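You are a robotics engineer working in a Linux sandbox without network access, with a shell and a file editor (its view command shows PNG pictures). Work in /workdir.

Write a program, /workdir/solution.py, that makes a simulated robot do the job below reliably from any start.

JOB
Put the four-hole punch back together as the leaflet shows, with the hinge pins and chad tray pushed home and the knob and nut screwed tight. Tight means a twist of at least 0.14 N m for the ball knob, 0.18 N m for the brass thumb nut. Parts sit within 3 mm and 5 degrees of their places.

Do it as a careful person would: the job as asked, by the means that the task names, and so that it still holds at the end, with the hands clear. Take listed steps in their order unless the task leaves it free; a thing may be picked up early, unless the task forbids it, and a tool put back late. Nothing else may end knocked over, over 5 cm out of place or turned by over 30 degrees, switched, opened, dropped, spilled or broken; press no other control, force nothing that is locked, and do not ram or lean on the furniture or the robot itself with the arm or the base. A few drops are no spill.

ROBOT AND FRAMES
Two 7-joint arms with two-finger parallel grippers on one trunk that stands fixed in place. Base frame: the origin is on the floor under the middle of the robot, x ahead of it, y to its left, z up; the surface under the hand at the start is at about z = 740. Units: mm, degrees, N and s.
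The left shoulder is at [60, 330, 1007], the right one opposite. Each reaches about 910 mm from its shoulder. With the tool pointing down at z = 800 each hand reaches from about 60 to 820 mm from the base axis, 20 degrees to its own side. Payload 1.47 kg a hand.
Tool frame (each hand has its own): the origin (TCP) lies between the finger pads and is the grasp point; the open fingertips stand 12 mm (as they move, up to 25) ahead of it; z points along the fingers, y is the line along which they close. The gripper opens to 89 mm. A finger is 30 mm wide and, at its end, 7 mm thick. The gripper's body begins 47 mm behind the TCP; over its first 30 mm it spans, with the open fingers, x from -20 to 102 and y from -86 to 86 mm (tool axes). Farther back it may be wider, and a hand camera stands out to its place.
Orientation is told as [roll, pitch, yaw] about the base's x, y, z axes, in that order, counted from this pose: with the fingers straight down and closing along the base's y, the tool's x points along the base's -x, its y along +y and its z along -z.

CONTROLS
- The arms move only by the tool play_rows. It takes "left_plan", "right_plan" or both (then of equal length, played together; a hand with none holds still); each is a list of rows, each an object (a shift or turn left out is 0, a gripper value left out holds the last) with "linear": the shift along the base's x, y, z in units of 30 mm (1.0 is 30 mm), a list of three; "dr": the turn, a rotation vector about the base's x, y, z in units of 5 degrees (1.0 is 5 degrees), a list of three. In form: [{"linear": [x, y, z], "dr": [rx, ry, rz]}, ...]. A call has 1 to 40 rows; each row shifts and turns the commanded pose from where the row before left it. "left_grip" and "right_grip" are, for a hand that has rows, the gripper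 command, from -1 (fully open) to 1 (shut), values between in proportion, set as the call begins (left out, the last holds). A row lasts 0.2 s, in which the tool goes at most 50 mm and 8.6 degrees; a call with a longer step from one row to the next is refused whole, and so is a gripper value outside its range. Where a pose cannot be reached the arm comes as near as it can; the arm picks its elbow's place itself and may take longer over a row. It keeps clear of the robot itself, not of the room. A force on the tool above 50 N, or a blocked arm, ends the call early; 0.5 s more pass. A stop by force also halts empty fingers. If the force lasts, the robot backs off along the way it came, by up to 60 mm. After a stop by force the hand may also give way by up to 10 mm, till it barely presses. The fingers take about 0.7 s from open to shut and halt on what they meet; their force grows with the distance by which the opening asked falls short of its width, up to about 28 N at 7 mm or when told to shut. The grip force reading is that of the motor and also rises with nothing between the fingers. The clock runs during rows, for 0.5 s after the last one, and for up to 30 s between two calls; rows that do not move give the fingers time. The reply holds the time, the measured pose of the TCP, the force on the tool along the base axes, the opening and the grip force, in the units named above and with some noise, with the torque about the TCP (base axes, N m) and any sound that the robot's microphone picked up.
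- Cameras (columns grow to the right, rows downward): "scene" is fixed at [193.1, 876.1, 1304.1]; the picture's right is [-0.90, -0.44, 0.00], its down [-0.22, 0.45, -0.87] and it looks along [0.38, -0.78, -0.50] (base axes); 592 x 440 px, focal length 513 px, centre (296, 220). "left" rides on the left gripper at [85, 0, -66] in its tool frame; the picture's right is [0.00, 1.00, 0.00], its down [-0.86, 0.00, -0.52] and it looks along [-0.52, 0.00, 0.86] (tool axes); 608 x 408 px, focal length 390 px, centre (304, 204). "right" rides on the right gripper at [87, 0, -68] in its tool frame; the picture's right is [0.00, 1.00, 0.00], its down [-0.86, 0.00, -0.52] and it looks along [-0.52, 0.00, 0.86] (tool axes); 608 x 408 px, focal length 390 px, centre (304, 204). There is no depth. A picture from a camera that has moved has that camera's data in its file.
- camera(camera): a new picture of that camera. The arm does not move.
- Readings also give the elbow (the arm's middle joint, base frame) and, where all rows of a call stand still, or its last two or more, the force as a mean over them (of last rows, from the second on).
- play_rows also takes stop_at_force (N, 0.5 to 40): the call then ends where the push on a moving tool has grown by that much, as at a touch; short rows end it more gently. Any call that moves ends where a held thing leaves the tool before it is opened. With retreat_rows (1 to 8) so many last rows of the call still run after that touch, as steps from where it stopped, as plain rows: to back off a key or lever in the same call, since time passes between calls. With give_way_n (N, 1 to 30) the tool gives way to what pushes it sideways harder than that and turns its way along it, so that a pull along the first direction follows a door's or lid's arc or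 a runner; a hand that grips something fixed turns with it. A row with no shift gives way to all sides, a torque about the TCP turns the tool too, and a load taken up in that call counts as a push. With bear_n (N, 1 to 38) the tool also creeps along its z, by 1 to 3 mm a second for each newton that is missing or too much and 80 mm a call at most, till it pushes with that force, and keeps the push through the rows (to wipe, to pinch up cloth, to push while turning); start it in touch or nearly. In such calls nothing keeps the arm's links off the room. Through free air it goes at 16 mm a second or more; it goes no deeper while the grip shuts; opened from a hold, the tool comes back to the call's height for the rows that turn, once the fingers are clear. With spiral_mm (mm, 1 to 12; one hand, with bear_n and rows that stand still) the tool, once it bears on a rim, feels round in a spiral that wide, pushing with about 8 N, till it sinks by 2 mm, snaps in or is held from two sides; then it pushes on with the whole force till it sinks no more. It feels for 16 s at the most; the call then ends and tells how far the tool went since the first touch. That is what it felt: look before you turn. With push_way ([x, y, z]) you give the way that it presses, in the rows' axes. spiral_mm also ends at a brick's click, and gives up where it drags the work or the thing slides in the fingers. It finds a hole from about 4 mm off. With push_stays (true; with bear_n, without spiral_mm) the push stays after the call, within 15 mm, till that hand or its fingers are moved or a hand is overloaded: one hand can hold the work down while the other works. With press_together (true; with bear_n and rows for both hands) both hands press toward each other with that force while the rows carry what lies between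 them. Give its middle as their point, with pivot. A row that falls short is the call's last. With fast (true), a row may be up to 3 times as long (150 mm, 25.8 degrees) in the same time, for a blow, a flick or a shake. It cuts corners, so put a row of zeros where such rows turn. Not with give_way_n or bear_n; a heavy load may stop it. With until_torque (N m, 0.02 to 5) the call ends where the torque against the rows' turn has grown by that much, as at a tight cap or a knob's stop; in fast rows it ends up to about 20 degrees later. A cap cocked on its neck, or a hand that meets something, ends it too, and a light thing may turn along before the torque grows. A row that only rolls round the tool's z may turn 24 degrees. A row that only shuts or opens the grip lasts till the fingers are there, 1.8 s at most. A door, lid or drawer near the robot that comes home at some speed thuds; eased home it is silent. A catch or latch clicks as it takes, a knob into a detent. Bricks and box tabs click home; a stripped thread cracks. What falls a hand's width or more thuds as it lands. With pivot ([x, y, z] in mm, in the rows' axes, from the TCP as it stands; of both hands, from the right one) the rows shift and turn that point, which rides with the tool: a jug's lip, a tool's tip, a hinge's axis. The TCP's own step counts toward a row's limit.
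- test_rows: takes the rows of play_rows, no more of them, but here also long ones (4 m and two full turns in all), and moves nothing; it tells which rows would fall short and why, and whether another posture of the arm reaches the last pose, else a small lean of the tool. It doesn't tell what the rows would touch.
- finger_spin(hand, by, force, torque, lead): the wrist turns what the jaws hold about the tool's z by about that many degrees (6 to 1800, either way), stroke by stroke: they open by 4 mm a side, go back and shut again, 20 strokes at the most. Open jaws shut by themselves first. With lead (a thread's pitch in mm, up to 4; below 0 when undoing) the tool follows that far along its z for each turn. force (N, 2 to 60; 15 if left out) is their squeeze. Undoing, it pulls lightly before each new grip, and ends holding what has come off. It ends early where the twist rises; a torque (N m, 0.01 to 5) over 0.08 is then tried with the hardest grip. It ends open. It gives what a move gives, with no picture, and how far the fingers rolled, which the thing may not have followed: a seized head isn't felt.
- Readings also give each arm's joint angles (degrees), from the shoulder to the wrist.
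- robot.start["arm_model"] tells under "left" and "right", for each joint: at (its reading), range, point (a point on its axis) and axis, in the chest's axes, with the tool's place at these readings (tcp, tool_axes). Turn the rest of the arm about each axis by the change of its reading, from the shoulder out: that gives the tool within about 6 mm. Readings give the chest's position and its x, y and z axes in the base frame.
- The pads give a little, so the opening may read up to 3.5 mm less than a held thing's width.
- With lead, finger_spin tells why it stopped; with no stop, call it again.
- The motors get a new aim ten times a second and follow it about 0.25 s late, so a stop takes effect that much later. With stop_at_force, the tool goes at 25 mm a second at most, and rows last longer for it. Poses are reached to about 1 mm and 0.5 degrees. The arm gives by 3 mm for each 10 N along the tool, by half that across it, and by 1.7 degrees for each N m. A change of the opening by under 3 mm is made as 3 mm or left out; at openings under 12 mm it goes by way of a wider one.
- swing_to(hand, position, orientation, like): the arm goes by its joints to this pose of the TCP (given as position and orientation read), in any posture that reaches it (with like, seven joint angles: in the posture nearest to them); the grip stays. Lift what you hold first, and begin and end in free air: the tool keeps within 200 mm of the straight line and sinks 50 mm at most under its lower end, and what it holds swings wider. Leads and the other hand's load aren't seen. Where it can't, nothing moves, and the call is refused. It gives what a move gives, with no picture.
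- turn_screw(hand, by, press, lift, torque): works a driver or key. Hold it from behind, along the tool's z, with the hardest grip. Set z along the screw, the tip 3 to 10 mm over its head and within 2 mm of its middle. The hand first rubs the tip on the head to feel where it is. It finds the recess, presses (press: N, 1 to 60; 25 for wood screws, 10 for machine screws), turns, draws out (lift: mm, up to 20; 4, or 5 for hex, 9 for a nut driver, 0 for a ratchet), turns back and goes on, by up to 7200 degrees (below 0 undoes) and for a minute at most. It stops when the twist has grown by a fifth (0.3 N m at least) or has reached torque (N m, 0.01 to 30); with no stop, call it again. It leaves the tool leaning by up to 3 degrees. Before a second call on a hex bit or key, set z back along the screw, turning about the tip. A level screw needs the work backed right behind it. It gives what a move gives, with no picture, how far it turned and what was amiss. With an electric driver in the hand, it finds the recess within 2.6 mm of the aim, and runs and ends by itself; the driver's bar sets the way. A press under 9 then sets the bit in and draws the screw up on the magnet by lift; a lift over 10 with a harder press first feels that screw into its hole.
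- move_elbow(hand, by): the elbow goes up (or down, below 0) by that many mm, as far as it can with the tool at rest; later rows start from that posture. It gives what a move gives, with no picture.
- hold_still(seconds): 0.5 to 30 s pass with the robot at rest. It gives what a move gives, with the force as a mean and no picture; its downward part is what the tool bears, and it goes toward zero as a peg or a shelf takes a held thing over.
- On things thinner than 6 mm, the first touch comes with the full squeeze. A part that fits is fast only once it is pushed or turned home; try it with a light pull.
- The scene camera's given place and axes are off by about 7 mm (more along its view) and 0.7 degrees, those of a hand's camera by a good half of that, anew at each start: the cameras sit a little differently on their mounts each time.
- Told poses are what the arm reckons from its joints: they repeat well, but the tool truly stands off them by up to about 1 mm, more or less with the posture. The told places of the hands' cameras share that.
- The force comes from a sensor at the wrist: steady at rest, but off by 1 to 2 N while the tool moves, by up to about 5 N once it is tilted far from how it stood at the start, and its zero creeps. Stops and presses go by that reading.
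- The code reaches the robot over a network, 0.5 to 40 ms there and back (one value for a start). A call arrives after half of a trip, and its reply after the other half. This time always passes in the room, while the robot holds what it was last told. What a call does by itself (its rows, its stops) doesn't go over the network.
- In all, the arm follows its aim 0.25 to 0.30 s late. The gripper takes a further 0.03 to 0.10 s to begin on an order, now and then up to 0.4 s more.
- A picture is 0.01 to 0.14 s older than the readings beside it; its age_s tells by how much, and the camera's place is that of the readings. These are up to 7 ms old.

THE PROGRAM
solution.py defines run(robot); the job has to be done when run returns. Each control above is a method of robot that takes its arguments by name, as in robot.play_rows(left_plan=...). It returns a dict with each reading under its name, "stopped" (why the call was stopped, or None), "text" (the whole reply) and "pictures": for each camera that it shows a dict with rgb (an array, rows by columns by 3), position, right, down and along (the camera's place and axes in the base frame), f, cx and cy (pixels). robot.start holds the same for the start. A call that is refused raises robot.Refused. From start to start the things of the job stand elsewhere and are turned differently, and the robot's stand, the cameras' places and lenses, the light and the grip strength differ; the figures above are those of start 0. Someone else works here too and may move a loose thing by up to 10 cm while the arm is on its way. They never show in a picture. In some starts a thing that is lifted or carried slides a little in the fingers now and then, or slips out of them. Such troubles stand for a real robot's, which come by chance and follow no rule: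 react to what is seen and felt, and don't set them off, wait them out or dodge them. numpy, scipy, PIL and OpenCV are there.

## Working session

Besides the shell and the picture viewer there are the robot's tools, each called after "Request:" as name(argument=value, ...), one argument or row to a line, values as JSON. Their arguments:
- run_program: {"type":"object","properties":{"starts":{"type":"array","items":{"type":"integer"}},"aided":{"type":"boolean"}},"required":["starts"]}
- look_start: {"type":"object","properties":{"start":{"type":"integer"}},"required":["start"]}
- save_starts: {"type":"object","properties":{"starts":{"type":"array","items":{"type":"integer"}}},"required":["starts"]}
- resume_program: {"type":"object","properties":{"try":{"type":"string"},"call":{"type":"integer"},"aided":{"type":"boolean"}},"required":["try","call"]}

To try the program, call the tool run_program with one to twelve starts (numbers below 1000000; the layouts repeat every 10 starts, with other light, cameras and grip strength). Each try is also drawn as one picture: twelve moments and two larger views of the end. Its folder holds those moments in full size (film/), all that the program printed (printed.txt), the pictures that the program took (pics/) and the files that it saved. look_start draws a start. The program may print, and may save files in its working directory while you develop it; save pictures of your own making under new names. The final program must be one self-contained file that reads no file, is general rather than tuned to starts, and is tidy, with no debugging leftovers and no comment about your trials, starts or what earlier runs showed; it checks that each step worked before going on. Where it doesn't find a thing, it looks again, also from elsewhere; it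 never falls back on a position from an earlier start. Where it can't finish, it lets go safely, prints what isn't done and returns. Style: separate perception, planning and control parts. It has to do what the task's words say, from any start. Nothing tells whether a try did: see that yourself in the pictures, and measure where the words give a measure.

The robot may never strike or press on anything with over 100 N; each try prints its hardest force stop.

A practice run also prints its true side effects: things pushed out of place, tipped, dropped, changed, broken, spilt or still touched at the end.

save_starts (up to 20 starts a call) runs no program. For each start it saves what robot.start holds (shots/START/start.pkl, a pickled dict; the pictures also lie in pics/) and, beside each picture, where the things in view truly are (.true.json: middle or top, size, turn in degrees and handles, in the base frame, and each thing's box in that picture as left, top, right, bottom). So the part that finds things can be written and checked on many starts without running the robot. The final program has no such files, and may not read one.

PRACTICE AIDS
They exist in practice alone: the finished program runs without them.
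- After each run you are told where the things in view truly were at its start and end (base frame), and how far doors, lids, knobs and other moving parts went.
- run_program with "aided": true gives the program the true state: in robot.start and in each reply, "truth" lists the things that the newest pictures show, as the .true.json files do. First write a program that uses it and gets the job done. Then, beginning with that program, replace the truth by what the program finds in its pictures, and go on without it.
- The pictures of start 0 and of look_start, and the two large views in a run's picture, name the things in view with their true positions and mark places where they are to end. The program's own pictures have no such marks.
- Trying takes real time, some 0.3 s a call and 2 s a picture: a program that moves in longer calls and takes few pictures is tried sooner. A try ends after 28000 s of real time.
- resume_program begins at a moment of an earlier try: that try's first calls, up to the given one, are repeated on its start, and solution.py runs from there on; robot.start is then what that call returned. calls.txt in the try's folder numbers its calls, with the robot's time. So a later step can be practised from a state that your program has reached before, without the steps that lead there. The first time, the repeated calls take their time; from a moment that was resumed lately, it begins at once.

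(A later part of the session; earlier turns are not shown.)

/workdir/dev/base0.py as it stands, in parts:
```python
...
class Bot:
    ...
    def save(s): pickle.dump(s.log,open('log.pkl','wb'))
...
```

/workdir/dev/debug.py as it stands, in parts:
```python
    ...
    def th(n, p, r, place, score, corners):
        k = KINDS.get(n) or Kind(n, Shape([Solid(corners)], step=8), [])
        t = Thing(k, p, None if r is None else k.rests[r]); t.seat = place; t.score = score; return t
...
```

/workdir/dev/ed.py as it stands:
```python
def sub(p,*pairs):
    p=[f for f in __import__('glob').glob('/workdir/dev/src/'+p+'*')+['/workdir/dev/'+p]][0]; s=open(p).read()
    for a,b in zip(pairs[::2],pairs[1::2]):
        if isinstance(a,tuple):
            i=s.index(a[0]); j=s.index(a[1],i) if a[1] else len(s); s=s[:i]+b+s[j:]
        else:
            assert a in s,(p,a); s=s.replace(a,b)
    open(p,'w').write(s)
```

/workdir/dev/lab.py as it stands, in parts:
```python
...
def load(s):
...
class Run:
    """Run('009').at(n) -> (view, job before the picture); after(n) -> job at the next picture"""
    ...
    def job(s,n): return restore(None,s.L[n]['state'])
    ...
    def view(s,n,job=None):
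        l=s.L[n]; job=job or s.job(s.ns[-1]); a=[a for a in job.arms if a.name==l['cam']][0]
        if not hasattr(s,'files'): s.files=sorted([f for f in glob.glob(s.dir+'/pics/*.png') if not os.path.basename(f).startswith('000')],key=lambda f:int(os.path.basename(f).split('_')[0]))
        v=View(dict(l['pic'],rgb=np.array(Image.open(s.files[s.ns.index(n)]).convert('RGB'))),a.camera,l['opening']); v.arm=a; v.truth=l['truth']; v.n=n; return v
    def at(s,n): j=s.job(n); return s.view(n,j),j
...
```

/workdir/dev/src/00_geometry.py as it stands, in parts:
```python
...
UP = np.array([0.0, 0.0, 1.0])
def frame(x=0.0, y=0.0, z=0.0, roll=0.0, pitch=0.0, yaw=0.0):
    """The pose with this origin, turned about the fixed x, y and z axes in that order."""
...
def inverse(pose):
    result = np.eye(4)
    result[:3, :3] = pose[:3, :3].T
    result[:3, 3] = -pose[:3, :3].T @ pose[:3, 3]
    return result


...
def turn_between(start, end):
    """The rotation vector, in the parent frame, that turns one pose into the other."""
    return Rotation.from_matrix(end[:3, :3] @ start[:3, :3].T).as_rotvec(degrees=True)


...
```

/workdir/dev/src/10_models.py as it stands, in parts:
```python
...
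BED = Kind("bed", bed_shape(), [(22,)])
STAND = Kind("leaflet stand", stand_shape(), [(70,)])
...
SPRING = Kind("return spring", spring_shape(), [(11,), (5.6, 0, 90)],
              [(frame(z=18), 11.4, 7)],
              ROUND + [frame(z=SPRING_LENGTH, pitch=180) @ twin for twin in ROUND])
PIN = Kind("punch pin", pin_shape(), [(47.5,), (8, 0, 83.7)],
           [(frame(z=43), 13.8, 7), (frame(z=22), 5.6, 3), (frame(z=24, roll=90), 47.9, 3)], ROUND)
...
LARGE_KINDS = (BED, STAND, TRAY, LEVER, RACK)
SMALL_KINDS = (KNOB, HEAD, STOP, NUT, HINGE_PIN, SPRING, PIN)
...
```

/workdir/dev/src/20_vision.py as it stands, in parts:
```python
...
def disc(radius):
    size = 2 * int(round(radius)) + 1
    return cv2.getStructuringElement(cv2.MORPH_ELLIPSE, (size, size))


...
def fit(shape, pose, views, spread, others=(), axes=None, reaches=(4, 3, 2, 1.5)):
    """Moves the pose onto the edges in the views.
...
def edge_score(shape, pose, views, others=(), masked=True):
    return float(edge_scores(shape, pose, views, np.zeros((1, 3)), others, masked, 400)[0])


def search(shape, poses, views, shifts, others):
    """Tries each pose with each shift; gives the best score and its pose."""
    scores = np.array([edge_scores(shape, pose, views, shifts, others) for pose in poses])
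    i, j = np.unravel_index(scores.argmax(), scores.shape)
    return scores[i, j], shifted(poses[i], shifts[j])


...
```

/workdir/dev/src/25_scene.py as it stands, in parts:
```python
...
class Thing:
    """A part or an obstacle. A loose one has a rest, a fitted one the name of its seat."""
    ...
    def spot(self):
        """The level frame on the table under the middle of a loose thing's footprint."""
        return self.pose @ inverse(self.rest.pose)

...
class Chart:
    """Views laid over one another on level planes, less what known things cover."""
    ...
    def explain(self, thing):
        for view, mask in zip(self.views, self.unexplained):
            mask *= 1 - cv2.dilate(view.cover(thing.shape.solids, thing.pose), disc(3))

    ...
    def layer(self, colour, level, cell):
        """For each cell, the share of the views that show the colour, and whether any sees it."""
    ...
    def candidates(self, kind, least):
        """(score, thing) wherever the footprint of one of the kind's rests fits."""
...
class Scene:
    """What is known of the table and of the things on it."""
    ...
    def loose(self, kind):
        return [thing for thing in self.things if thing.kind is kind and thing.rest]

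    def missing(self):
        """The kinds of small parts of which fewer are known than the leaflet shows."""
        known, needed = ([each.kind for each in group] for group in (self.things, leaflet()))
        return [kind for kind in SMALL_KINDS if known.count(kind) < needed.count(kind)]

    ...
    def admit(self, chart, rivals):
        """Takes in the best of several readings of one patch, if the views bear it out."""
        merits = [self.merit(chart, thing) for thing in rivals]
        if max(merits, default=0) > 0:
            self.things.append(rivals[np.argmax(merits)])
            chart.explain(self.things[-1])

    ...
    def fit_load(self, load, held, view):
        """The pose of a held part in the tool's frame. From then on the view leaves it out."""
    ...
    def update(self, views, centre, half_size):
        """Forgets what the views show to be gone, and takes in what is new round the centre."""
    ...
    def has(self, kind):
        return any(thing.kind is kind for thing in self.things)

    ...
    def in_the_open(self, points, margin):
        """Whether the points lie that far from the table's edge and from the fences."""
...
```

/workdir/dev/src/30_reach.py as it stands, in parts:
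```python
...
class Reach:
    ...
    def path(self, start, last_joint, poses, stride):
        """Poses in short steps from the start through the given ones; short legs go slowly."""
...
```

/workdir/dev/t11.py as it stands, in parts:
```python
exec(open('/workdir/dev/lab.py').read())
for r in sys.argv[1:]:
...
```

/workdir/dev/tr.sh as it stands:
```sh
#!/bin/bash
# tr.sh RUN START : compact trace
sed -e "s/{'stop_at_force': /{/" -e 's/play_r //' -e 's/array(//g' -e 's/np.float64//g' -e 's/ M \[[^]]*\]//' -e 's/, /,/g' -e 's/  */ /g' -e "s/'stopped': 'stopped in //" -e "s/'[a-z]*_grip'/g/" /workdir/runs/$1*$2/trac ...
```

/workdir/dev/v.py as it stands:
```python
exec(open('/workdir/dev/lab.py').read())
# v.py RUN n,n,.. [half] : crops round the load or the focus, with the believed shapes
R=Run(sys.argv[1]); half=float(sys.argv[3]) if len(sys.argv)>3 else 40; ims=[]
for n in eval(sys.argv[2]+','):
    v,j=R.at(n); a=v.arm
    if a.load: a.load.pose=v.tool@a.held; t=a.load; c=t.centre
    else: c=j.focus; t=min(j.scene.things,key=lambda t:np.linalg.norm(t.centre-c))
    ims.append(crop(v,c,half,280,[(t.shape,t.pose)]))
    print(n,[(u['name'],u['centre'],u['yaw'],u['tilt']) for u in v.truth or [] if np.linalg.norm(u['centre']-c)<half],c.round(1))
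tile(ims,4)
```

Request:
run_program(
  starts=[70,76,71,74,75,79],
  aided=true,
)

```text
start 70: the program ran to its end; ended at 1104 s after 610 calls; force stops 0; side effects: none; picture: runs/027_start70/film.png
truly, at the start (base frame, mm): punch bed middle [619.0, 12.0, 784.0], turned -91.0 degrees; punch head middle [495.0, -112.0, 745.0], turned -136.0 degrees; return spring middle [655.0, 514.0, 743.0], turned 33.0 degrees; punch pin middle [854.0, 255.0, 756.0], turned -107.0 degrees; punch head middle [538.0, -408.0, 745.0], turned 96.0 degrees; return spring middle [612.0, 383.0, 743.0], turned 24.0 degrees; punch pin middle [760.0, 410.0, 756.0], turned 25.0 degrees; punch head middle [572.0, -241.0, 745.0], turned -97.0 degrees; return spring middle [427.0, 99.0, 743.0], turned -95.0 degrees; punch pin middle [611.0, 327.0, 756.0], turned 36.0 degrees; punch head middle [684.0, -309.0, 745.0], turned 123.0 degrees; return spring middle [714.0, 364.0, 743.0], turned 38.0 degrees; punch pin middle [705.0, 485.0, 756.0], turned 6.0 degrees; punch lever plate middle [456.0, 292.0, 743.0], turned -91.0 degrees; hinge pin middle [419.0, 51.0, 739.0], turned -37.0 degrees; hinge pin middle [359.0, -25.0, 739.0], turned -8.0 degrees
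truly, at the end (base frame, mm): punch bed middle [619.0, 12.0, 784.0], turned -91.0 degrees; punch head middle [632.0, 132.0, 771.0], turned -90.0 degrees; punch pin middle [615.0, 132.0, 786.0], turned -33.0 degrees; punch head middle [629.0, -28.0, 771.0], turned -90.0 degrees; return spring middle [614.0, 52.0, 789.0], turned -17.0 degrees; punch head middle [630.0, 52.0, 771.0], turned -90.0 degrees; return spring middle [615.0, 132.0, 789.0], turned -170.0 degrees; punch pin middle [614.0, 52.0, 786.0], turned 4.0 degrees; punch head middle [628.0, -108.0, 771.0], turned -91.0 degrees; punch lever plate middle [597.0, 13.0, 821.0], turned -91.0 degrees; hinge pin middle [658.0, 163.0, 825.0], turned 8.0 degrees; paper stop middle [591.0, 173.0, 765.0], turned -91.0 degrees; chad tray middle [583.0, 14.0, 748.0], turned -91.0 degrees; ball knob middle [546.0, 14.0, 834.0], turned -128.0 degrees; brass thumb nut middle [591.0, 173.0, 779.0], turned -107.0 degrees; grey printer plug middle [523.0, 654.0, 737.0], turned 176.0 degrees
left []

start 76: the program ran to its end; ended at 1158 s after 766 calls; force stops 0; side effects: none; picture: runs/027_start76/film.png
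truly, at the start (base frame, mm): punch bed middle [549.0, 173.0, 789.0], turned -86.0 degrees; punch head middle [443.0, 56.0, 750.0], turned -109.0 degrees; return spring middle [524.0, 587.0, 748.0], turned -92.0 degrees; punch pin middle [440.0, 259.0, 761.0], turned 108.0 degrees; punch head middle [531.0, -136.0, 750.0], turned 109.0 degrees; return spring middle [637.0, 428.0, 748.0], turned 22.0 degrees; punch pin middle [485.0, 411.0, 761.0], turned 75.0 degrees; punch head middle [582.0, -205.0, 750.0], turned 91.0 degrees; return spring middle [469.0, 489.0, 748.0], turned 112.0 degrees; punch pin middle [562.0, 596.0, 761.0], turned -3.0 degrees; punch head middle [753.0, -115.0, 750.0], turned 19.0 degrees; return spring middle [428.0, 118.0, 748.0], turned -160.0 degrees; punch pin middle [387.0, 144.0, 761.0], turned -63.0 degrees; punch lever plate middle [358.0, 422.0, 748.0], turned -85.0 degrees; hinge pin middle [324.0, 219.0, 744.0], turned -26.0 degrees; hinge pin middle [336.0, 94.0, 744.0], turned -3.0 degrees
truly, at the end (base frame, mm): punch bed middle [549.0, 173.0, 789.0], turned -86.0 degrees; punch head middle [550.0, 294.0, 776.0], turned -87.0 degrees; punch pin middle [540.0, 212.0, 791.0], turned 113.0 degrees; punch head middle [556.0, 213.0, 776.0], turned -86.0 degrees; punch head middle [562.0, 134.0, 776.0], turned -87.0 degrees; return spring middle [539.0, 212.0, 794.0], turned 71.0 degrees; punch head middle [568.0, 54.0, 776.0], turned -86.0 degrees; return spring middle [533.0, 293.0, 794.0], turned -142.0 degrees; punch pin middle [533.0, 293.0, 791.0], turned -44.0 degrees; punch lever plate middle [526.0, 171.0, 826.0], turned -86.0 degrees; hinge pin middle [573.0, 325.0, 830.0], turned 14.0 degrees; paper stop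 middle [506.0, 331.0, 770.0], turned 94.0 degrees; chad tray middle [360.0, -136.0, 748.0], turned -86.0 degrees; ball knob middle [476.0, 168.0, 839.0], turned -123.0 degrees; brass thumb nut middle [506.0, 330.0, 784.0], turned -107.0 degrees; pin block middle [567.0, 476.0, 750.0], turned -87.0 degrees
Trouble: the chad tray is not where it was.
 at call 566
Trouble: the left arm fell short of its aim.
 at call 575
Trouble: the chad tray is not where it was.
 at call 607
Trouble: the chad tray is not where it was.
 at call 641
left ['chad tray']
me} is to be seen")
<run_path>.Lost: no loose chad tray is to be seen

start 71: the program ran to its end; ended at 1129 s after 695 calls; force stops 0; side effects: none; picture: runs/027_start71/film.png
truly, at the start (base frame, mm): punch bed middle [542.0, -76.0, 796.0], turned -91.0 degrees; punch head middle [431.0, -129.0, 757.0], turned -34.0 degrees; return spring middle [680.0, 228.0, 755.0], turned -112.0 degrees; punch pin middle [462.0, 428.0, 768.0], turned -75.0 degrees; punch head middle [353.0, -167.0, 757.0], turned 165.0 degrees; return spring middle [514.0, 313.0, 755.0], turned -92.0 degrees; punch pin middle [445.0, 1.0, 768.0], turned -131.0 degrees; punch head middle [473.0, -478.0, 757.0], turned 144.0 degrees; return spring middle [743.0, 349.0, 755.0], turned -5.0 degrees; punch pin middle [372.0, 43.0, 768.0], turned 168.0 degrees; punch head middle [564.0, -353.0, 757.0], turned -83.0 degrees; return spring middle [685.0, 294.0, 755.0], turned -140.0 degrees; punch pin middle [527.0, 167.0, 768.0], turned -122.0 degrees; punch lever plate middle [362.0, 228.0, 755.0], turned -89.0 degrees; hinge pin middle [333.0, -29.0, 751.0], turned -19.0 degrees; hinge pin middle [296.0, -99.0, 751.0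], turned 12.0 degrees
truly, at the end (base frame, mm): punch bed middle [542.0, -76.0, 796.0], turned -91.0 degrees; punch head middle [551.0, -116.0, 783.0], turned -90.0 degrees; punch pin middle [538.0, 44.0, 798.0], turned -122.0 degrees; punch head middle [553.0, -36.0, 783.0], turned -92.0 degrees; return spring middle [538.0, 44.0, 801.0], turned -108.0 degrees; punch pin middle [533.0, -195.0, 798.0], turned -162.0 degrees; punch head middle [555.0, 44.0, 783.0], turned -90.0 degrees; return spring middle [533.0, -195.0, 801.0], turned -22.0 degrees; punch head middle [550.0, -196.0, 783.0], turned -91.0 degrees; return spring middle [537.0, -36.0, 801.0], turned -171.0 degrees; punch lever plate middle [519.0, -75.0, 833.0], turned -91.0 degrees; hinge pin middle [581.0, 74.0, 837.0], turned 7.0 degrees; hinge pin middle [575.0, -227.0, 837.0], turned 12.0 degrees; paper stop middle [514.0, 86.0, 777.0], turned -91.0 degrees; chad tray middle [506.0, -74.0, 760.0], turned -91.0 degrees; ball knob middle [469.0, -74.0, 846.0], turned -9.0 degrees
Trouble: the right arm stopped in row 12 (right hand): the held thing left the tool; the commanded pose is now the measured one.
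 at call 74
left []

start 74: the program ran to its end; ended at 1018 s after 600 calls; force stops 0; side effects: none; picture: runs/027_start74/film.png
truly, at the start (base frame, mm): punch bed middle [615.0, 48.0, 783.0], turned -91.0 degrees; punch head middle [738.0, -260.0, 743.0], turned 42.0 degrees; return spring middle [686.0, 339.0, 741.0], turned -3.0 degrees; punch pin middle [723.0, 350.0, 754.0], turned 26.0 degrees; punch head middle [566.0, -358.0, 743.0], turned -127.0 degrees; return spring middle [645.0, 456.0, 741.0], turned -88.0 degrees; punch pin middle [818.0, 264.0, 754.0], turned 136.0 degrees; punch head middle [688.0, -342.0, 743.0], turned -152.0 degrees; return spring middle [528.0, 68.0, 741.0], turned -27.0 degrees; punch pin middle [615.0, 485.0, 754.0], turned -171.0 degrees; punch head middle [514.0, -142.0, 743.0], turned -31.0 degrees; return spring middle [694.0, 423.0, 741.0], turned 43.0 degrees; punch pin middle [532.0, -35.0, 754.0], turned 92.0 degrees; punch lever plate middle [440.0, 311.0, 742.0], turned -89.0 degrees; hinge pin middle [449.0, -23.0, 738.0], turned -22.0 degrees; hinge pin middle [386.0, 78.0, 738.0], turned -30.0 degrees
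truly, at the end (base frame, mm): punch bed middle [615.0, 48.0, 783.0], turned -91.0 degrees; punch head middle [625.0, 8.0, 769.0], turned -90.0 degrees; return spring middle [608.0, 7.0, 788.0], turned -32.0 degrees; punch pin middle [608.0, 8.0, 785.0], turned -4.0 degrees; punch head middle [626.0, 88.0, 769.0], turned -90.0 degrees; punch pin middle [607.0, -72.0, 785.0], turned -177.0 degrees; punch head middle [624.0, -72.0, 769.0], turned -89.0 degrees; punch head middle [627.0, 168.0, 769.0], turned -89.0 degrees; return spring middle [607.0, -72.0, 788.0], turned -1.0 degrees; punch lever plate middle [592.0, 49.0, 820.0], turned -91.0 degrees; hinge pin middle [650.0, -103.0, 823.0], turned -167.0 degrees; paper stop middle [586.0, 209.0, 763.0], turned -90.0 degrees; chad tray middle [579.0, 49.0, 746.0], turned -91.0 degrees; ball knob middle [542.0, 50.0, 832.0], turned -169.0 degrees; brass thumb nut middle [586.0, 209.0, 778.0], turned 87.0 degrees; grey printer plug middle [474.0, 638.0, 736.0], turned 180.0 degrees
left []

start 75: the program ran to its end; ended at 1052 s after 631 calls; force stops 0; side effects: none; picture: runs/027_start75/film.png
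truly, at the start (base frame, mm): punch bed middle [520.0, 134.0, 801.0], turned -91.0 degrees; punch head middle [599.0, -111.0, 761.0], turned 97.0 degrees; return spring middle [641.0, 484.0, 759.0], turned -10.0 degrees; punch pin middle [449.0, 578.0, 772.0], turned -62.0 degrees; punch head middle [487.0, -105.0, 761.0], turned 9.0 degrees; return spring middle [662.0, 399.0, 759.0], turned 122.0 degrees; punch pin middle [441.0, 452.0, 772.0], turned -54.0 degrees; punch head middle [593.0, -281.0, 761.0], turned 13.0 degrees; return spring middle [483.0, 596.0, 759.0], turned -59.0 degrees; punch pin middle [504.0, 638.0, 772.0], turned -5.0 degrees; punch head middle [607.0, -186.0, 761.0], turned -36.0 degrees; return spring middle [228.0, 267.0, 759.0], turned -37.0 degrees; punch pin middle [599.0, 504.0, 772.0], turned -160.0 degrees; punch lever plate middle [345.0, 407.0, 760.0], turned -85.0 degrees; hinge pin middle [329.0, 79.0, 756.0], turned -20.0 degrees; hinge pin middle [273.0, 118.0, 756.0], turned 11.0 degrees
truly, at the end (base frame, mm): punch bed middle [520.0, 134.0, 801.0], turned -91.0 degrees; punch head middle [531.0, 174.0, 787.0], turned -91.0 degrees; punch pin middle [514.0, 175.0, 803.0], turned -108.0 degrees; punch head middle [532.0, 255.0, 787.0], turned -91.0 degrees; return spring middle [512.0, 14.0, 806.0], turned -146.0 degrees; punch pin middle [515.0, 255.0, 803.0], turned -69.0 degrees; punch head middle [530.0, 94.0, 787.0], turned -90.0 degrees; return spring middle [514.0, 175.0, 806.0], turned -106.0 degrees; punch head middle [528.0, 14.0, 787.0], turned -89.0 degrees; return spring middle [515.0, 255.0, 806.0], turned -22.0 degrees; punch pin middle [512.0, 14.0, 803.0], turned 155.0 degrees; punch lever plate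 middle [497.0, 135.0, 838.0], turned -91.0 degrees; hinge pin middle [554.0, -16.0, 841.0], turned -174.0 degrees; hinge pin middle [558.0, 285.0, 841.0], turned -171.0 degrees; paper stop middle [491.0, 295.0, 781.0], turned 89.0 degrees; chad tray middle [483.0, 134.0, 764.0], turned -91.0 degrees
left []

start 79: the program ran to its end; ended at 1080 s after 660 calls; force stops 0; side effects: none; picture: runs/027_start79/film.png
truly, at the start (base frame, mm): punch bed middle [590.0, -96.0, 795.0], turned -95.0 degrees; punch head middle [543.0, -326.0, 756.0], turned 4.0 degrees; return spring middle [493.0, 354.0, 754.0], turned -103.0 degrees; punch pin middle [722.0, 220.0, 767.0], turned -146.0 degrees; punch head middle [529.0, -440.0, 756.0], turned 130.0 degrees; return spring middle [515.0, -17.0, 754.0], turned -82.0 degrees; punch pin middle [794.0, 268.0, 767.0], turned -101.0 degrees; punch head middle [498.0, -516.0, 756.0], turned 31.0 degrees; return spring middle [717.0, 396.0, 754.0], turned -82.0 degrees; punch pin middle [714.0, 154.0, 767.0], turned -140.0 degrees; punch head middle [661.0, -438.0, 756.0], turned 162.0 degrees; return spring middle [534.0, 118.0, 754.0], turned 68.0 degrees; punch pin middle [725.0, 362.0, 767.0], turned -174.0 degrees; punch lever plate middle [440.0, 176.0, 754.0], turned -95.0 degrees; hinge pin middle [364.0, -1.0, 750.0], turned -34.0 degrees; hinge pin middle [469.0, -18.0, 750.0], turned 14.0 degrees
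truly, at the end (base frame, mm): punch bed middle [590.0, -96.0, 795.0], turned -95.0 degrees; punch head middle [611.0, 23.0, 782.0], turned -95.0 degrees; return spring middle [595.0, 24.0, 800.0], turned -123.0 degrees; punch pin middle [588.0, -56.0, 797.0], turned -166.0 degrees; punch head middle [604.0, -57.0, 782.0], turned -95.0 degrees; punch pin middle [573.0, -215.0, 797.0], turned -135.0 degrees; punch head middle [597.0, -136.0, 782.0], turned -96.0 degrees; return spring middle [573.0, -215.0, 800.0], turned 154.0 degrees; punch head middle [590.0, -217.0, 782.0], turned -95.0 degrees; return spring middle [587.0, -55.0, 800.0], turned 63.0 degrees; punch pin middle [595.0, 24.0, 797.0], turned 151.0 degrees; punch lever plate middle [568.0, -93.0, 832.0], turned -95.0 degrees; hinge pin middle [639.0, 51.0, 836.0], turned -3.0 degrees; hinge pin middle [613.0, -248.0, 836.0], turned 1.0 degrees; paper stop middle [574.0, 66.0, 776.0], turned 85.0 degrees; chad tray middle [554.0, -92.0, 759.0], turned -95.0 degrees
Trouble: the return spring 2 has turned too far in the fingers.
 at call 206
left []
```

```bash
cd /workdir/dev; ./tr.sh 027 76 | awk -F'[][]' '($2>=552 && $2<=645 && !/ el /) || ($2>=572 && $2<=577)' | cut -c1-250 | head -40;  ./tr.sh 027 79 | awk -F'[][]' '($2>=196 && $2<=235 && (!/ el / || /touch/))' | cut -c1-200; cat ../runs/027*/trace.txt | grep -c TEST; cat ../runs/027*/trace.txt | grep -c swing_; python v.py 027_start79 206; cp ../pics/m.png /tmp/a.png;  python v.py 027_start76 566,607 170; python -c "
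from PIL import Image; import numpy as np
Image.fromarray(np.hstack([np.array(Image.open(f)) for f in ('/tmp/a.png','../pics/m.png')])).save('../pics/m.png')"
```

```text
[562] shortfall thumb nut [2. 0.56]
[562] ===== chad tray
[562] stopover 3s 12.3
[562] pick chad tray [193.77 388.11 746.76] left 12.3 [ 0. -40. -176.67] [ -0. -40. -0.] [31.61 -0. 17.55]
[566] confirms chad tray [ 0.7 -79.67 0. 0. 0. -0.44] 0.23 False
[566] TROUBLE
[566] ===== recover 566
[572] TEST s body; short by 7.0 mm and 3.0 degrees; no clear posture reaches the last pose from here; it does with the tool turned by [-26.0,15.0,0.0] degrees about the base axes)
[573] 932.7 l 10 [237.9,416.1,1050.1] [0.3,19.9,45.3] F [-0.7,0.5,0.9] w 88.4 0.0 j [-5,-42,135,-152] el 1260.0 
[574] 934.2 swing_ l 0 {'hand': 'left','position': [330.0,480.0,1050.0],'orientation': [0.0,0.0,60.0],'like': [60,-28,-30,122,-14,82,-143]} [330.1,479.6,1050.0] [0.1,0.0,60.1] F [-0.8,0.6,0.6] w 88.4 0.0 j [34,-51,131,-115] el 1222.1 
[575] 936.4 l 10 [179.7,353.5,977.2] [0.0,9.4,60.0] F [-0.6,0.7,0.8] w 88.4 0.0 j [21,-82,160,-105] el 1094.1 {'left hand out of reach,approached as far as the arm can': "row 8 (row 8: the arm would meet the robot's body; short by 13.0 mm and 1.0 deg
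[575] TROUBLE
[575] ===== recover 575
[576] 937.5 move_e l 0 {'hand': 'left','by': 40.11} [179.5,353.1,976.7] [0.0,9.4,59.9] F [-0.5,0.3,0.9] w 88.4 0.1 j [2,-76,161,-122] el 1128.0 
[585] update 2s bed(548,172)0/0.65 stan(741,170)0/0.71 rack(567,475)0/0.79
[585] ===== chad tray
[594] update 1s bed(548,172)0/0.65 stan(741,170)0/0.71 rack(567,475)0/0.79
[603] update 1s bed(548,172)0/0.65 stan(741,170)0/0.71 rack(568,476)0/0.79 tray(196,348)0/0.36
[603] stopover 3s 12.6
[603] pick chad tray [196.23 349. 746.76] left 12.6 [ 0. -40. -176.64] [ -0. -40. -0.] [31.61 -0. 17.55]
[607] confirms chad tray [ 0.1 -65.26 0. 0. 0. 0.01] 0.29 False
[607] TROUBLE
[607] ===== recover 607
[615] TEST left hand would fall short: row 8 (row 8: the arm would meet the robot's body; short by 3.0 mm and 4.0 degrees; another posture of the arm reaches the last pose)
[619] update 2s bed(548,172)0/0.65 stan(741,170)0/0.71 rack(568,476)0/0.79
[619] ===== chad tray
[628] update 1s bed(548,172)0/0.65 stan(741,170)0/0.71 rack(568,476)0/0.79
[637] update 1s bed(548,172)0/0.65 stan(741,170)0/0.71 rack(568,476)0/0.80 tray(196,348)0/0.35
[637] stopover 3s 12.6
[637] pick chad tray [196.29 348.53 746.76] left 12.6 [ 0. -40. -176.61] [ -0. -40. -0.] [31.61 -0. 17.55]
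[641] confirms chad tray [ -0.07 -43.03 0. 0. 0. -0.1 ] 0.29 False
[641] TROUBLE
[641] ===== recover 641
[198] confirms return spring [ 0.47 -0.17 0. 0. 0. 0. ] 0.66 True
[206] held [-13.77 -0.04 -6.53] [ -0.01 -50.92 -0. ] 0.66
[206] TROUBLE
[206] ===== recover 206
[210] held [0.02 0.03 0.31] [-0. 0.08 -0. ] 0.69
[211] 319.8 r 27 {4} [480.4,-179.6,778.0] [-0.1,0.1,0.3] F [0.0,0.2,0.2] w 11.9 25.1 j [-11,17,133,-149] el 1272.9 {row 24 (right hand): touch'}
[223] update 2s bed(590,-95)0/0.67 stan(777,-102)0/0.73 plat(440,175)0/0.72 rack(651,225)0/0.83 pin(363,-1)0/0.51 pin(714,153)0/0.49 pin(724,361)0/0.63 pin(722,219)0/0.64 pin(794,267)0/0.64 spri(492,3
[223] ===== return spring 2
[223] pick return spring [ 480.04 -179.65 753.24] right 0.7 [0. 0. 0.] [0. 0. 9.77] [ 0. 0. 35.87]
[227] confirms return spring [-0.6 -0.08 0. 0. 0. 0. ] 0.73 True
[235] held [ 0.02 -0.08 0.66] [ 0.01 -0. -0. ] 0.52
5
5
206 [('return spring', [637.0, -124.0, 814.0], -71.0, 0)] [ 638.9 -124.8  813.9]
566 [] [193.8 388.1 746.8]
607 [] [196.2 349.  746.8]
```

View /workdir/pics/m.png

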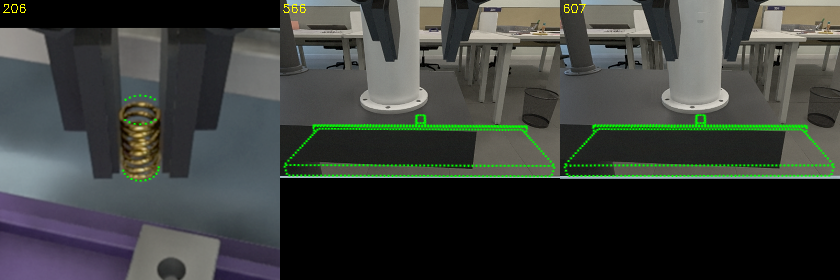

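```bash
cd /workdir/dev; cat > /tmp/e.py <<'E'
from ed import sub
sub('25',("        for kind in LARGE_KINDS:\n","        self.admit_small(chart, SMALL"),'''        first_time = self.table_outline is None
        if first_time:
            self.outline_table(Chart(views, self.table, centre, half_size + 150))
        for kind in LARGE_KINDS:
            if not self.loose(kind):
                self.admit(chart, [thing for _, thing in self.candidates(chart, [kind], 0.35)[-8:]])
        if first_time:
            self.fence_off(Chart(views, self.table, centre, half_size + 150))
''',
("    def admit_small","        while found:"),'''    def candidates(self, chart, kinds, least):
        """(score, thing) for what may lie on the table, by its colour; the likeliest last."""
        return sorted(((score, thing) for kind in kinds
                       for score, thing in chart.candidates(kind, least)
                       if self.in_the_open(thing.spot[None, :3, 3], 6)), key=first)

    def admit_small(self, chart, kinds, least):
        found = self.candidates(chart, kinds, least)
''',
("    def has(self","        bulky = cv2.morph"),'''    def outline_table(self, chart, cell=4.0):
        shown, seen = chart.layer("any", 0, cell)
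        bare = cv2.morphologyEx(np.uint8(seen & (shown < 0.8)), cv2.MORPH_OPEN, disc(4))
        self.table_outline = np.float32(cv2.convexHull(cv2.findNonZero(bare)) * cell + chart.corner)

    def fence_off(self, chart, cell=4.0):
        """Takes note of the wall behind the table, and of bulky things on it that aren't known."""
        for thing in self.things:
            chart.explain(thing)
        taken = np.uint8(chart.layer("any", 0, cell)[0] > 0.8)
        hull = np.int32((self.table_outline - chart.corner) / cell + 0.5)
        taken &= cv2.fillConvexPoly(np.zeros_like(taken), hull, 1)
''',
"(0.22 if self.kind is PIN else 0.35)","(0.22 if self.kind is PIN else 0.35)",
("        swung = [pads","        load.score = edge_score"),'''        slides, options = np.outer(np.arange(-12, 5, 0.6), UP), []
        for pitch in range(-60, 61, 3):
            swung = pads @ frame(pitch=pitch) @ inverse(pads) @ pose
            score, slid = search(shape, [swung], [view], slides, others)
            doubt = (0.1 + max(abs(pitch) - 20, 0) / 300) * (2 if load.kind is SPRING else 1)
            options.append((score - doubt, doubt, slid))
        _, doubt, slid = max(options, key=first)
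        slid = fit(shape, slid, [view], (0.3, 0.3, 1, 0.1, 2, 0.1), others, pads, (3, 2, 1.5))
        gain = edge_score(shape, slid, [view], others) - edge_score(shape, pose, [view], others)
        load.pose = slid if gain > doubt else pose
''')
E
PYTHONPATH=. python /tmp/e.py; cat > t23.py <<'E'
exec(open('/workdir/dev/lab.py').read())
# redo the first survey of logged runs
def show(sc): return ' '.join(k.name.split()[-1]+':'+','.join('%d'%(th.score*100)+('/%d'%k.rests.index(th.rest) if k.rests.index(th.rest) else '') for th in sc.loose(k)) for k in LARGE_KINDS[1:]+SMALL_KINDS)
for d in sys.argv[1:]:
    r=os.path.basename(d); R=Run(r); n0=[n for n in R.ns if R.L[n]['state']['outline'] is not None][0]; j=R.job(n0); ns=[n for n in R.ns if n<n0]; V=[R.view(n,j) for n in ns]
    if len(V)!=18: print(r,len(V)); continue
    V=[V[i] for i in (0,1,5,6,7,8,9,13,14,15,16,17,2,10)]
    bed=j.scene.bed.pose; t=time.time(); sc=Scene(Thing(BED,bed,BED.rests[0])); sc.update(V,bed[:3,3],np.array([380,660])); st=sc.loose(STAND)[0]
    print(r[-2:],round(time.time()-t),show(sc),len(sc.fences),round((inverse(st.pose)@sc.wall)[0,3]),np.round(cv2.minAreaRect(sc.table_outline)[1]),[k.name for k in sc.missing()])
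E
(python t23.py ../runs/026* & python t23.py ../runs/027*[1459]; wait); cat t11.py
```

```text
71 17 stand:53 tray:65 plate:72 rack:79 knob:79 head:53,59,57,58 stop:72 nut:76 pin:53,52 spring:63,62,62,60 pin:60,52,57,63 1 207 [1248.  601.] []
74 15 stand:60 tray:61 plate:71 rack:79 knob:75 head:58,57,55,62 stop:78 nut:78 pin:52,49 spring:63,60,67,62 pin:51,62,38,67 1 207 [1321.  599.] []
75 16 stand:74 tray:64 plate:69 rack:79 knob:81 head:55,58,58,55 stop:71 nut:80 pin:51,47 spring:66,65,64,62 pin:59,64,58,63 4 207 [ 602. 1384.] []
79 16 stand:73 tray:60 plate:71 rack:82 knob:75 head:60,56,58,54 stop:69 nut:78 pin:50,56 spring:63,70,68,64 pin:48,63,63,64 2 207 [1289.  701.] []
70 17 stand:71 tray:62 plate:70 rack:80 knob:75 head:59,55,57,58 stop:72 nut:77 pin:53,47 spring:67,68,63,64 pin:52,66,62,33 2 207 [1274.  601.] []
73 16 stand:55 tray:62 plate:69 rack:73 knob:75 head:58,57,55,59 stop:69 nut:75 pin:49,51 spring:65,64,63,60 pin:56,55,61,57 2 207 [1279.  600.] []
76 15 stand:73 tray:63 plate:67 rack:77 knob:75 head:57,62,56,56 stop:71 nut:80 pin:46,52 spring:61,63,70,62 pin:62,53,55,65 1 207 [ 601. 1251.] []
77 16 stand:71 tray:62 plate:72 rack:79 knob:77 head:55,55,56,58 stop:77 nut:78 pin:49,47 spring:61,64,61,66 pin:60,61,53,65 2 207 [1280.  634.] []
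78 15 stand:73 tray:67 plate:71 rack:80 knob:76 head:57,59,59,58 stop:74 nut:77 pin:51,51 spring:67,66,61,63 pin:63,64,60,38/1 3 207 [ 695. 1312.] []
exec(open('/workdir/dev/lab.py').read())
for r in sys.argv[1:]:
  R=Run(r); last=None
  for n in R.ns:
    st=R.L[n]
    if not [a for a in st['state']['arms'] if a['name']==st['cam']][0]['load']: continue
    v,j=R.at(n); a=v.arm; sh=a.load.shape; b=v.tool@a.held; a.load.pose=b; o=j.scene.near(a.load); o.append(Thing(Kind('f',fingers(round(v.opening)+2),[]),v.tool)); v.clear=np.ones_like(v.clear)
    pads=v.tool@frame(z=fingertip(v.opening)-7)
    p=fit(sh,b,[v],(0.1,0.3,0.6,0.1,0.2,0.1),o,pads)
    s=search(sh,[pads@frame(pitch=q)@inverse(pads)@p for q in range(-24,25,3)],[v],grid(9,.7,(0,2))@v.tool[:3,:3].T,o)[1]
    s=fit(sh,s,[v],(2,.3,2,.1,3,.1),o,pads,reaches=(3,2,1.5))
    d=six(inverse(pads)@s@inverse(p)@pads)
    if a.load.kind.name!=last: print('\n'+a.load.kind.name,end=': '); last=a.load.kind.name
    print('%d %.2f/%.2f(%.1f,%.1f,%.0f)'%(n,edge_score(sh,p,[v],o),edge_score(sh,s,[v],o),d[0],d[2],d[4]),end='; ')
```

```bash
cd /workdir/dev; cat > st.py <<'E'
import sys,glob,re,numpy as np
# summary of oddities in runs
for d in sorted(sum([glob.glob(f'/workdir/runs/{a}*') for a in sys.argv[1:]],[])):
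    o=[]; lab=''; k=0
    for l in open(d+'/trace.txt'):
        n=l.split()[0][1:-1]; f=[float(x) for x in re.findall(r'-?\d+\.\d*(?:e[-+]\d+)?',l)]
        if '=====' in l:
            if k>3 and 'finish' not in lab and 'tray' not in lab or k>7 and 'tray' in lab: o.append(f'{lab}:{k}touches@{n}')
            lab=l.split('===== ')[1].strip(); k=0
        k+='touch' in l
        if '] held' in l and (max(map(abs,f[:3]))>1.5 or max(map(abs,f[3:6]))>2 or f[6]<.35): o.append(f'{lab}:held@{n}{np.round(f,1)[[0,2,4]].tolist()}{f[6]}')
        if 'NOT FITTED' in l: o.append(f'{lab}:notfit@{n}')
        if 'swing_' in l: o.append(f'swing@{n}')
        if 'out of reach' in l and 'move_e' not in l: o.append(f'reach@{n}')
        if '] shortfall' in l and (f[0]>2.2 and not lab in('ball knob','thumb nut') or f[1]<.38): o.append(f'{lab}:short@{n}{f}')
        if '] pick' in l and f[3]>10: o.append(f'{lab}:cost{f[3]}@{n}')
        if '] stopover' in l and 'None' not in l: o.append(f'{lab}:via@{n}')
        if '] refit' in l and (f[6]<.48 or max(map(abs,f[:3]))>2): o.append(f'refit@{n}{f[:3]}{f[6]}')
    print(d.split('/')[-1],'; '.join(o).replace(', ',','))
E
python st.py 027; cat > t24.py <<'E'
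exec(open('/workdir/dev/lab.py').read())
for a in sys.argv[1:]:
    r,n=a.split(':'); v,j=Run(r).at(int(n)); A=v.arm; h=j.scene.fit_load(A.load,A.held,v); print(a,h[:3,3]-A.held[:3,3],turn_between(A.held,h),round(A.load.score,2))
E
python t24.py 026_start78:451 027_start79:206
```

```text
027_start70 punch head 4:4touches@150; punch pin 4:cost12.7@292; lever plate:short@336[-1.0,0.32]; ball knob:4touches@408; swing@482; swing@570; chad tray:held@580[-0.1,-1.5,-0.2]0.58
027_start71 punch head 4:via@175; punch head 4:cost13.0@175; punch head 4:via@191
027_start74 punch head 3:4touches@130; thumb nut:held@475[0.2,-2.8,2.1]0.51; finish thumb nut:short@558[2.5,0.56]
027_start75 return spring 4:held@231[0.0,0.4,0.0]0.33; right hinge pin:held@352[-0.0,-0.5,0.0]0.31; right hinge pin:held@356[0.0,-0.1,-0.0]0.31; right hinge pin:held@366[0.0,-0.1,-0.0]0.32; right hinge pin:held@376[0.0,-0.3,-0.0]0.32; right hinge pin:8touches@382; refit@400[0.26,-1.19,-1.03]0.45
027_start76 swing@231; chad tray:via@562; chad tray:cost12.3@562; swing@574; reach@575; chad tray:via@603; chad tray:cost12.6@603; swing@617; chad tray:via@637; chad tray:cost12.6@637
027_start79 punch head 4:7touches@170; return spring 2:held@206[-13.8,-6.5,-50.9]0.66
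026_start78:451 [ 0.04 -0.25  1.22] [ 0.   -0.02 -0.01] 0.23
027_start79:206 [ 0.   -0.11 -0.05] [-0.01 -0.   -0.  ] 0.45
```

```bash
cd /workdir/dev; ./tr.sh 027 75 | awk -F'[][]' '($2>=340 && $2<=382 && (!/ el / || /touch/ || /g: 1/))' | cut -c1-200 | sed 's/ j .* el [0-9.]*//; s/{row.*//'; ./tr.sh 027 79 | awk -F'[][]' '($2>=140 && $2<=170 && (!/ el / || /touch/))' | cut -c1-200 | sed 's/ j .* el [0-9.]*//; s/{row.*//'; python v.py 027_start75 344,352,356,382 30 2>&1 | tail -5
```

```text
[344] confirms hinge pin [-0.25 -1.25 0. 0. 0. -0.89] 0.66 True
[348] 562.6 r 1 {g: 1.0} [338.8,104.3,774.7] [0.1,0.2,-110.2] F [-0.7,-0.1,0.3] w 15.5 27.0 
[352] held [-0.03 0.16 -0.5 ] [ 0. 0.01 -0.02] 0.31
[356] held [ 0. -0.15 -0.11] [ 0.01 -0.03 0.02] 0.31
[356] refit [-0.2 0.84 -0.43 0. 0. -0.04] 0.54
[356] insert [553.3 -41.43 858.63] [ 0.01 0.22 89.15]
[358] 577.7 r 28 {6} [553.6,-64.6,858.9] [0.1,0.2,89.3] F [-0.6,-0.2,0.0] w 15.5 26.8 
[360] 580.7 r 28 {6} [553.2,-62.4,860.3] [0.1,0.2,89.3] F [-0.7,-0.1,0.0] w 15.5 26.3 
[362] 583.2 r 26 {6} [553.8,-64.4,857.3] [0.2,0.4,89.2] F [-0.5,-1.0,-0.1] w 15.5 26.9 
[366] held [ 0.01 -0.04 -0.14] [ 0. -0.04 0.01] 0.32
[366] refit [0.21 0.02 0.55 0. 0. 0.01] 0.52
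[366] insert [553.5 -41.38 859.07] [ 0.01 0.26 89.17]
[368] 589.7 r 28 {6} [553.3,-62.4,859.8] [0.1,0.3,89.3] F [-0.7,-0.1,0.1] w 15.5 26.3 
[370] 592.5 r 26 {6} [552.3,-62.6,859.3] [0.1,0.4,89.1] F [-0.6,-0.1,0.3] w 15.5 27.0 
[372] 595.2 r 26 {6} [554.0,-63.5,859.2] [0.0,0.4,89.1] F [-0.7,-0.1,0.1] w 15.5 26.9 
[376] held [ 0.01 0.05 -0.28] [-0.01 -0.03 -0.03] 0.32
[376] refit [-0.14 1.1 -0.36 0. 0. 0.02] 0.58
[376] insert [553.47 -40.25 858.44] [ 0. 0.29 89.16]
[378] 604.7 r 28 {6} [553.3,-40.5,860.0] [-0.1,0.1,89.1] F [-0.8,-0.6,-0.2] w 15.5 26.8 
[379] 606.8 r 18 {14.0} [553.3,-40.2,860.3] [-0.1,0.5,88.9] F [-0.7,-0.9,-0.4] w 15.5 26.7 
[382] shortfall right hinge pin [0.5 0.56]
[382] ===== left hinge pin
[382] pick hinge pin [273.65 118.24 755.44] left 4.8 [ 0. 0. 101.36] [ 0. 0. -90.83] [-24. 0. 19.45]
[146] held [-0.08 0.05 -0.32] [ 0.02 -0.07 -0.02] 0.62
[149] held [-0.08 -0.01 0.06] [ 0.01 -0.06 0.01] 0.7
[149] refit [ 0.21 -0.01 -0.05 0. 0. -0.09] 0.64
[149] insert [597.9 22.8 799.2] [ 0.03 -9.68 -5.1 ]
[151] 221.7 r 23 {6} [599.2,23.0,816.1] [0.1,-10.2,-5.1] F [-0.1,0.2,-0.2] w 24.1 25.4 
[153] 224.4 r 23 {6} [599.9,23.4,816.0] [-0.3,-10.1,-5.1] F [-0.3,-0.2,0.1] w 24.1 25.0 
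[155] 227.2 r 23 {6} [597.4,22.8,814.7] [0.1,-9.7,-5.2] F [-0.2,0.0,-1.5] w 24.1 24.9 
[159] held [-0.05 0. -0.05] [0.01 0.04 0. ] 0.72
[159] refit [-0.11 0.03 0.14 0. 0. -0.02] 0.64
[159] insert [597.77 22.84 799.29] [ 0.04 -9.71 -5.12]
[161] 235.1 r 23 {6} [597.5,22.7,813.8] [0.1,-9.6,-5.2] F [-0.9,-0.1,-1.8] w 24.1 24.7 
[163] 237.7 r 22 {6} [597.5,23.7,815.3] [0.1,-9.7,-5.2] F [-1.0,-0.7,-0.6] w 24.1 25.5 
[165] 240.4 r 23 {6} [597.4,23.3,814.8] [0.0,-9.8,-5.3] F [-1.3,-0.7,-0.7] w 24.1 25.1 
[167] 245.4 r 22 {6} [597.0,23.0,799.0] [0.0,-9.9,-4.8] F [0.1,-0.1,0.0] w 24.1 25.0 
[170] shortfall punch head 4 [-0.5 0.71]
[170] ===== return spring 1
[170] pick return spring [717.39 395.05 753.24] left 6.0 [ 0. -20. 105.] [ -0. -20. -20.11] [12.16 0. 34.78]
344 [('hinge pin', [329.0, 79.0, 756.0], -20.0, 90)] [329.8  78.8 755.4]
352 [('hinge pin', [555.0, 46.0, 882.0], -180.0, 90)] [555.2  47.3 881.3]
356 [('hinge pin', [555.0, -49.0, 840.0], 179.0, 90)] [554.6 -47.7 840.1]
382 [('hinge pin', [554.0, -15.0, 842.0], -176.0, 92)] [553.9 -13.3 840.5]
```

View /workdir/pics/m.png

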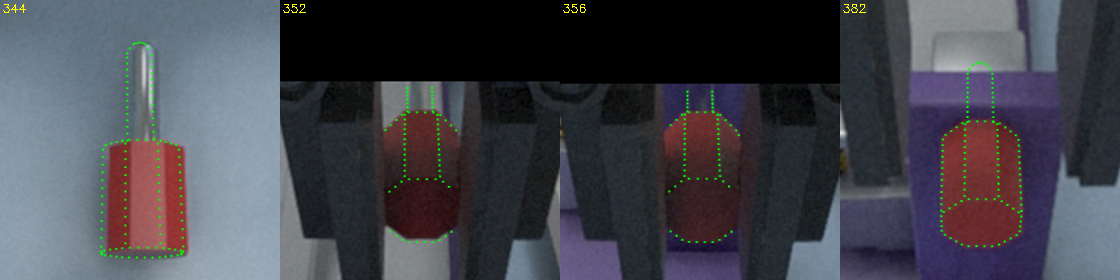

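```bash
cd /workdir/dev; cat > bias.py <<'E'
import sys,glob,re,numpy as np,collections
np.set_printoptions(precision=2,suppress=True)
D=collections.defaultdict(list); K=collections.defaultdict(list)
for d in sorted(sum([glob.glob(f'/workdir/runs/{a}*') for a in sys.argv[1:]],[])):
    aim=None;k=0
    for l in open(d+'/trace.txt'):
        V=[np.array([float(x) for x in re.findall(r'-?\d+\.\d*',m)]) for m in re.findall(r'\[([^]]*\.[^]]*)\]',l)]
        if '=====' in l: lab=re.sub(r' \d','',l.split('===== ')[1].strip()); aim=None;k=0
        if '] insert' in l: aim=V
        elif aim and 'touch' in l:
            e=V[0]-aim[0]; y=np.radians(aim[1][2]); e=np.array([e[0]*np.cos(y)+e[1]*np.sin(y),-e[0]*np.sin(y)+e[1]*np.cos(y),e[2]]); k+=1
            if abs(e[0 if 'hinge' in lab or 'tray' in lab else 2])<2.5: D[lab].append(e); K[lab].append(k); aim=None
for k,v in D.items(): print(k,len(v),np.mean(v,0),np.std(v,0),np.max(v,0),np.bincount(K[k])[1:])
E
python bias.py 025 026 027; grep -h -A3 -E "insert" ../runs/027*/trace.txt | grep -B1 "14.0}" | sed -E 's/.*\} (\[[^]]*\]).*/\1/' | grep -v '^--' | grep -v '^\[[0-9]*\]' | paste - - | head -12
```

```text
punch head 62 [ 0.08  0.02 -0.02] [0.46 0.24 0.37] [1.21 0.5  0.65] [41  8  4  8  0  0  1]
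return spring 53 [ 0.27 -0.15  0.07] [0.51 0.4  0.66] [0.86 0.78 1.58] [51  0  1  0  0  0  0  0  1]
punch pin 51 [ 0.29 -0.16  0.71] [0.6  0.33 0.38] [1.48 0.87 1.95] [49  1  0  0  0  0  0  0  0  1]
lever plate 10 [-0.07 -0.37  0.11] [0.27 0.41 0.77] [0.35 0.4  1.48] [10]
right hinge pin 10 [-0.25  0.38  0.46] [0.29 0.2  0.59] [0.16 0.66 1.56] [8 1 0 0 0 0 1]
left hinge pin 10 [-0.18  0.19  0.6 ] [0.51 0.17 0.66] [0.67 0.44 1.6 ] [5 5]
ball knob 10 [-0.55 -0.25 -0.77] [0.47 0.3  0.67] [0.21 0.19 0.22] [6 0 3 1]
paper stop 10 [ 0.18 -0.13  0.74] [0.69 0.33 0.44] [1.11 0.45 1.42] [5 2 2 0 1]
thumb nut 10 [-0.2  -0.07  0.06] [0.66 0.16 0.79] [0.63 0.11 1.68] [7 0 3]
[651.8, -164.3, 843.7]	[651.8, -164.1, 843.7]
[659.0, 186.3, 844.4]	[658.8, 186.0, 844.2]
[573.9, -251.1, 854.6]	[574.0, -250.8, 854.8]
[581.9, 98.2, 856.9]	[582.0, 98.0, 856.8]
[648.5, -125.4, 842.1]	[648.5, -125.3, 841.7]
[653.5, 222.2, 842.2]	[653.8, 221.9, 842.2]
[553.3, -40.5, 860.0]	[553.3, -40.2, 860.3]
[598.5, 0.9, 849.2]	[598.4, 1.0, 849.0]
[571.8, 348.5, 849.9]	[571.9, 348.5, 849.5]
[611.6, -271.0, 856.5]	[611.5, -270.9, 856.5]
```

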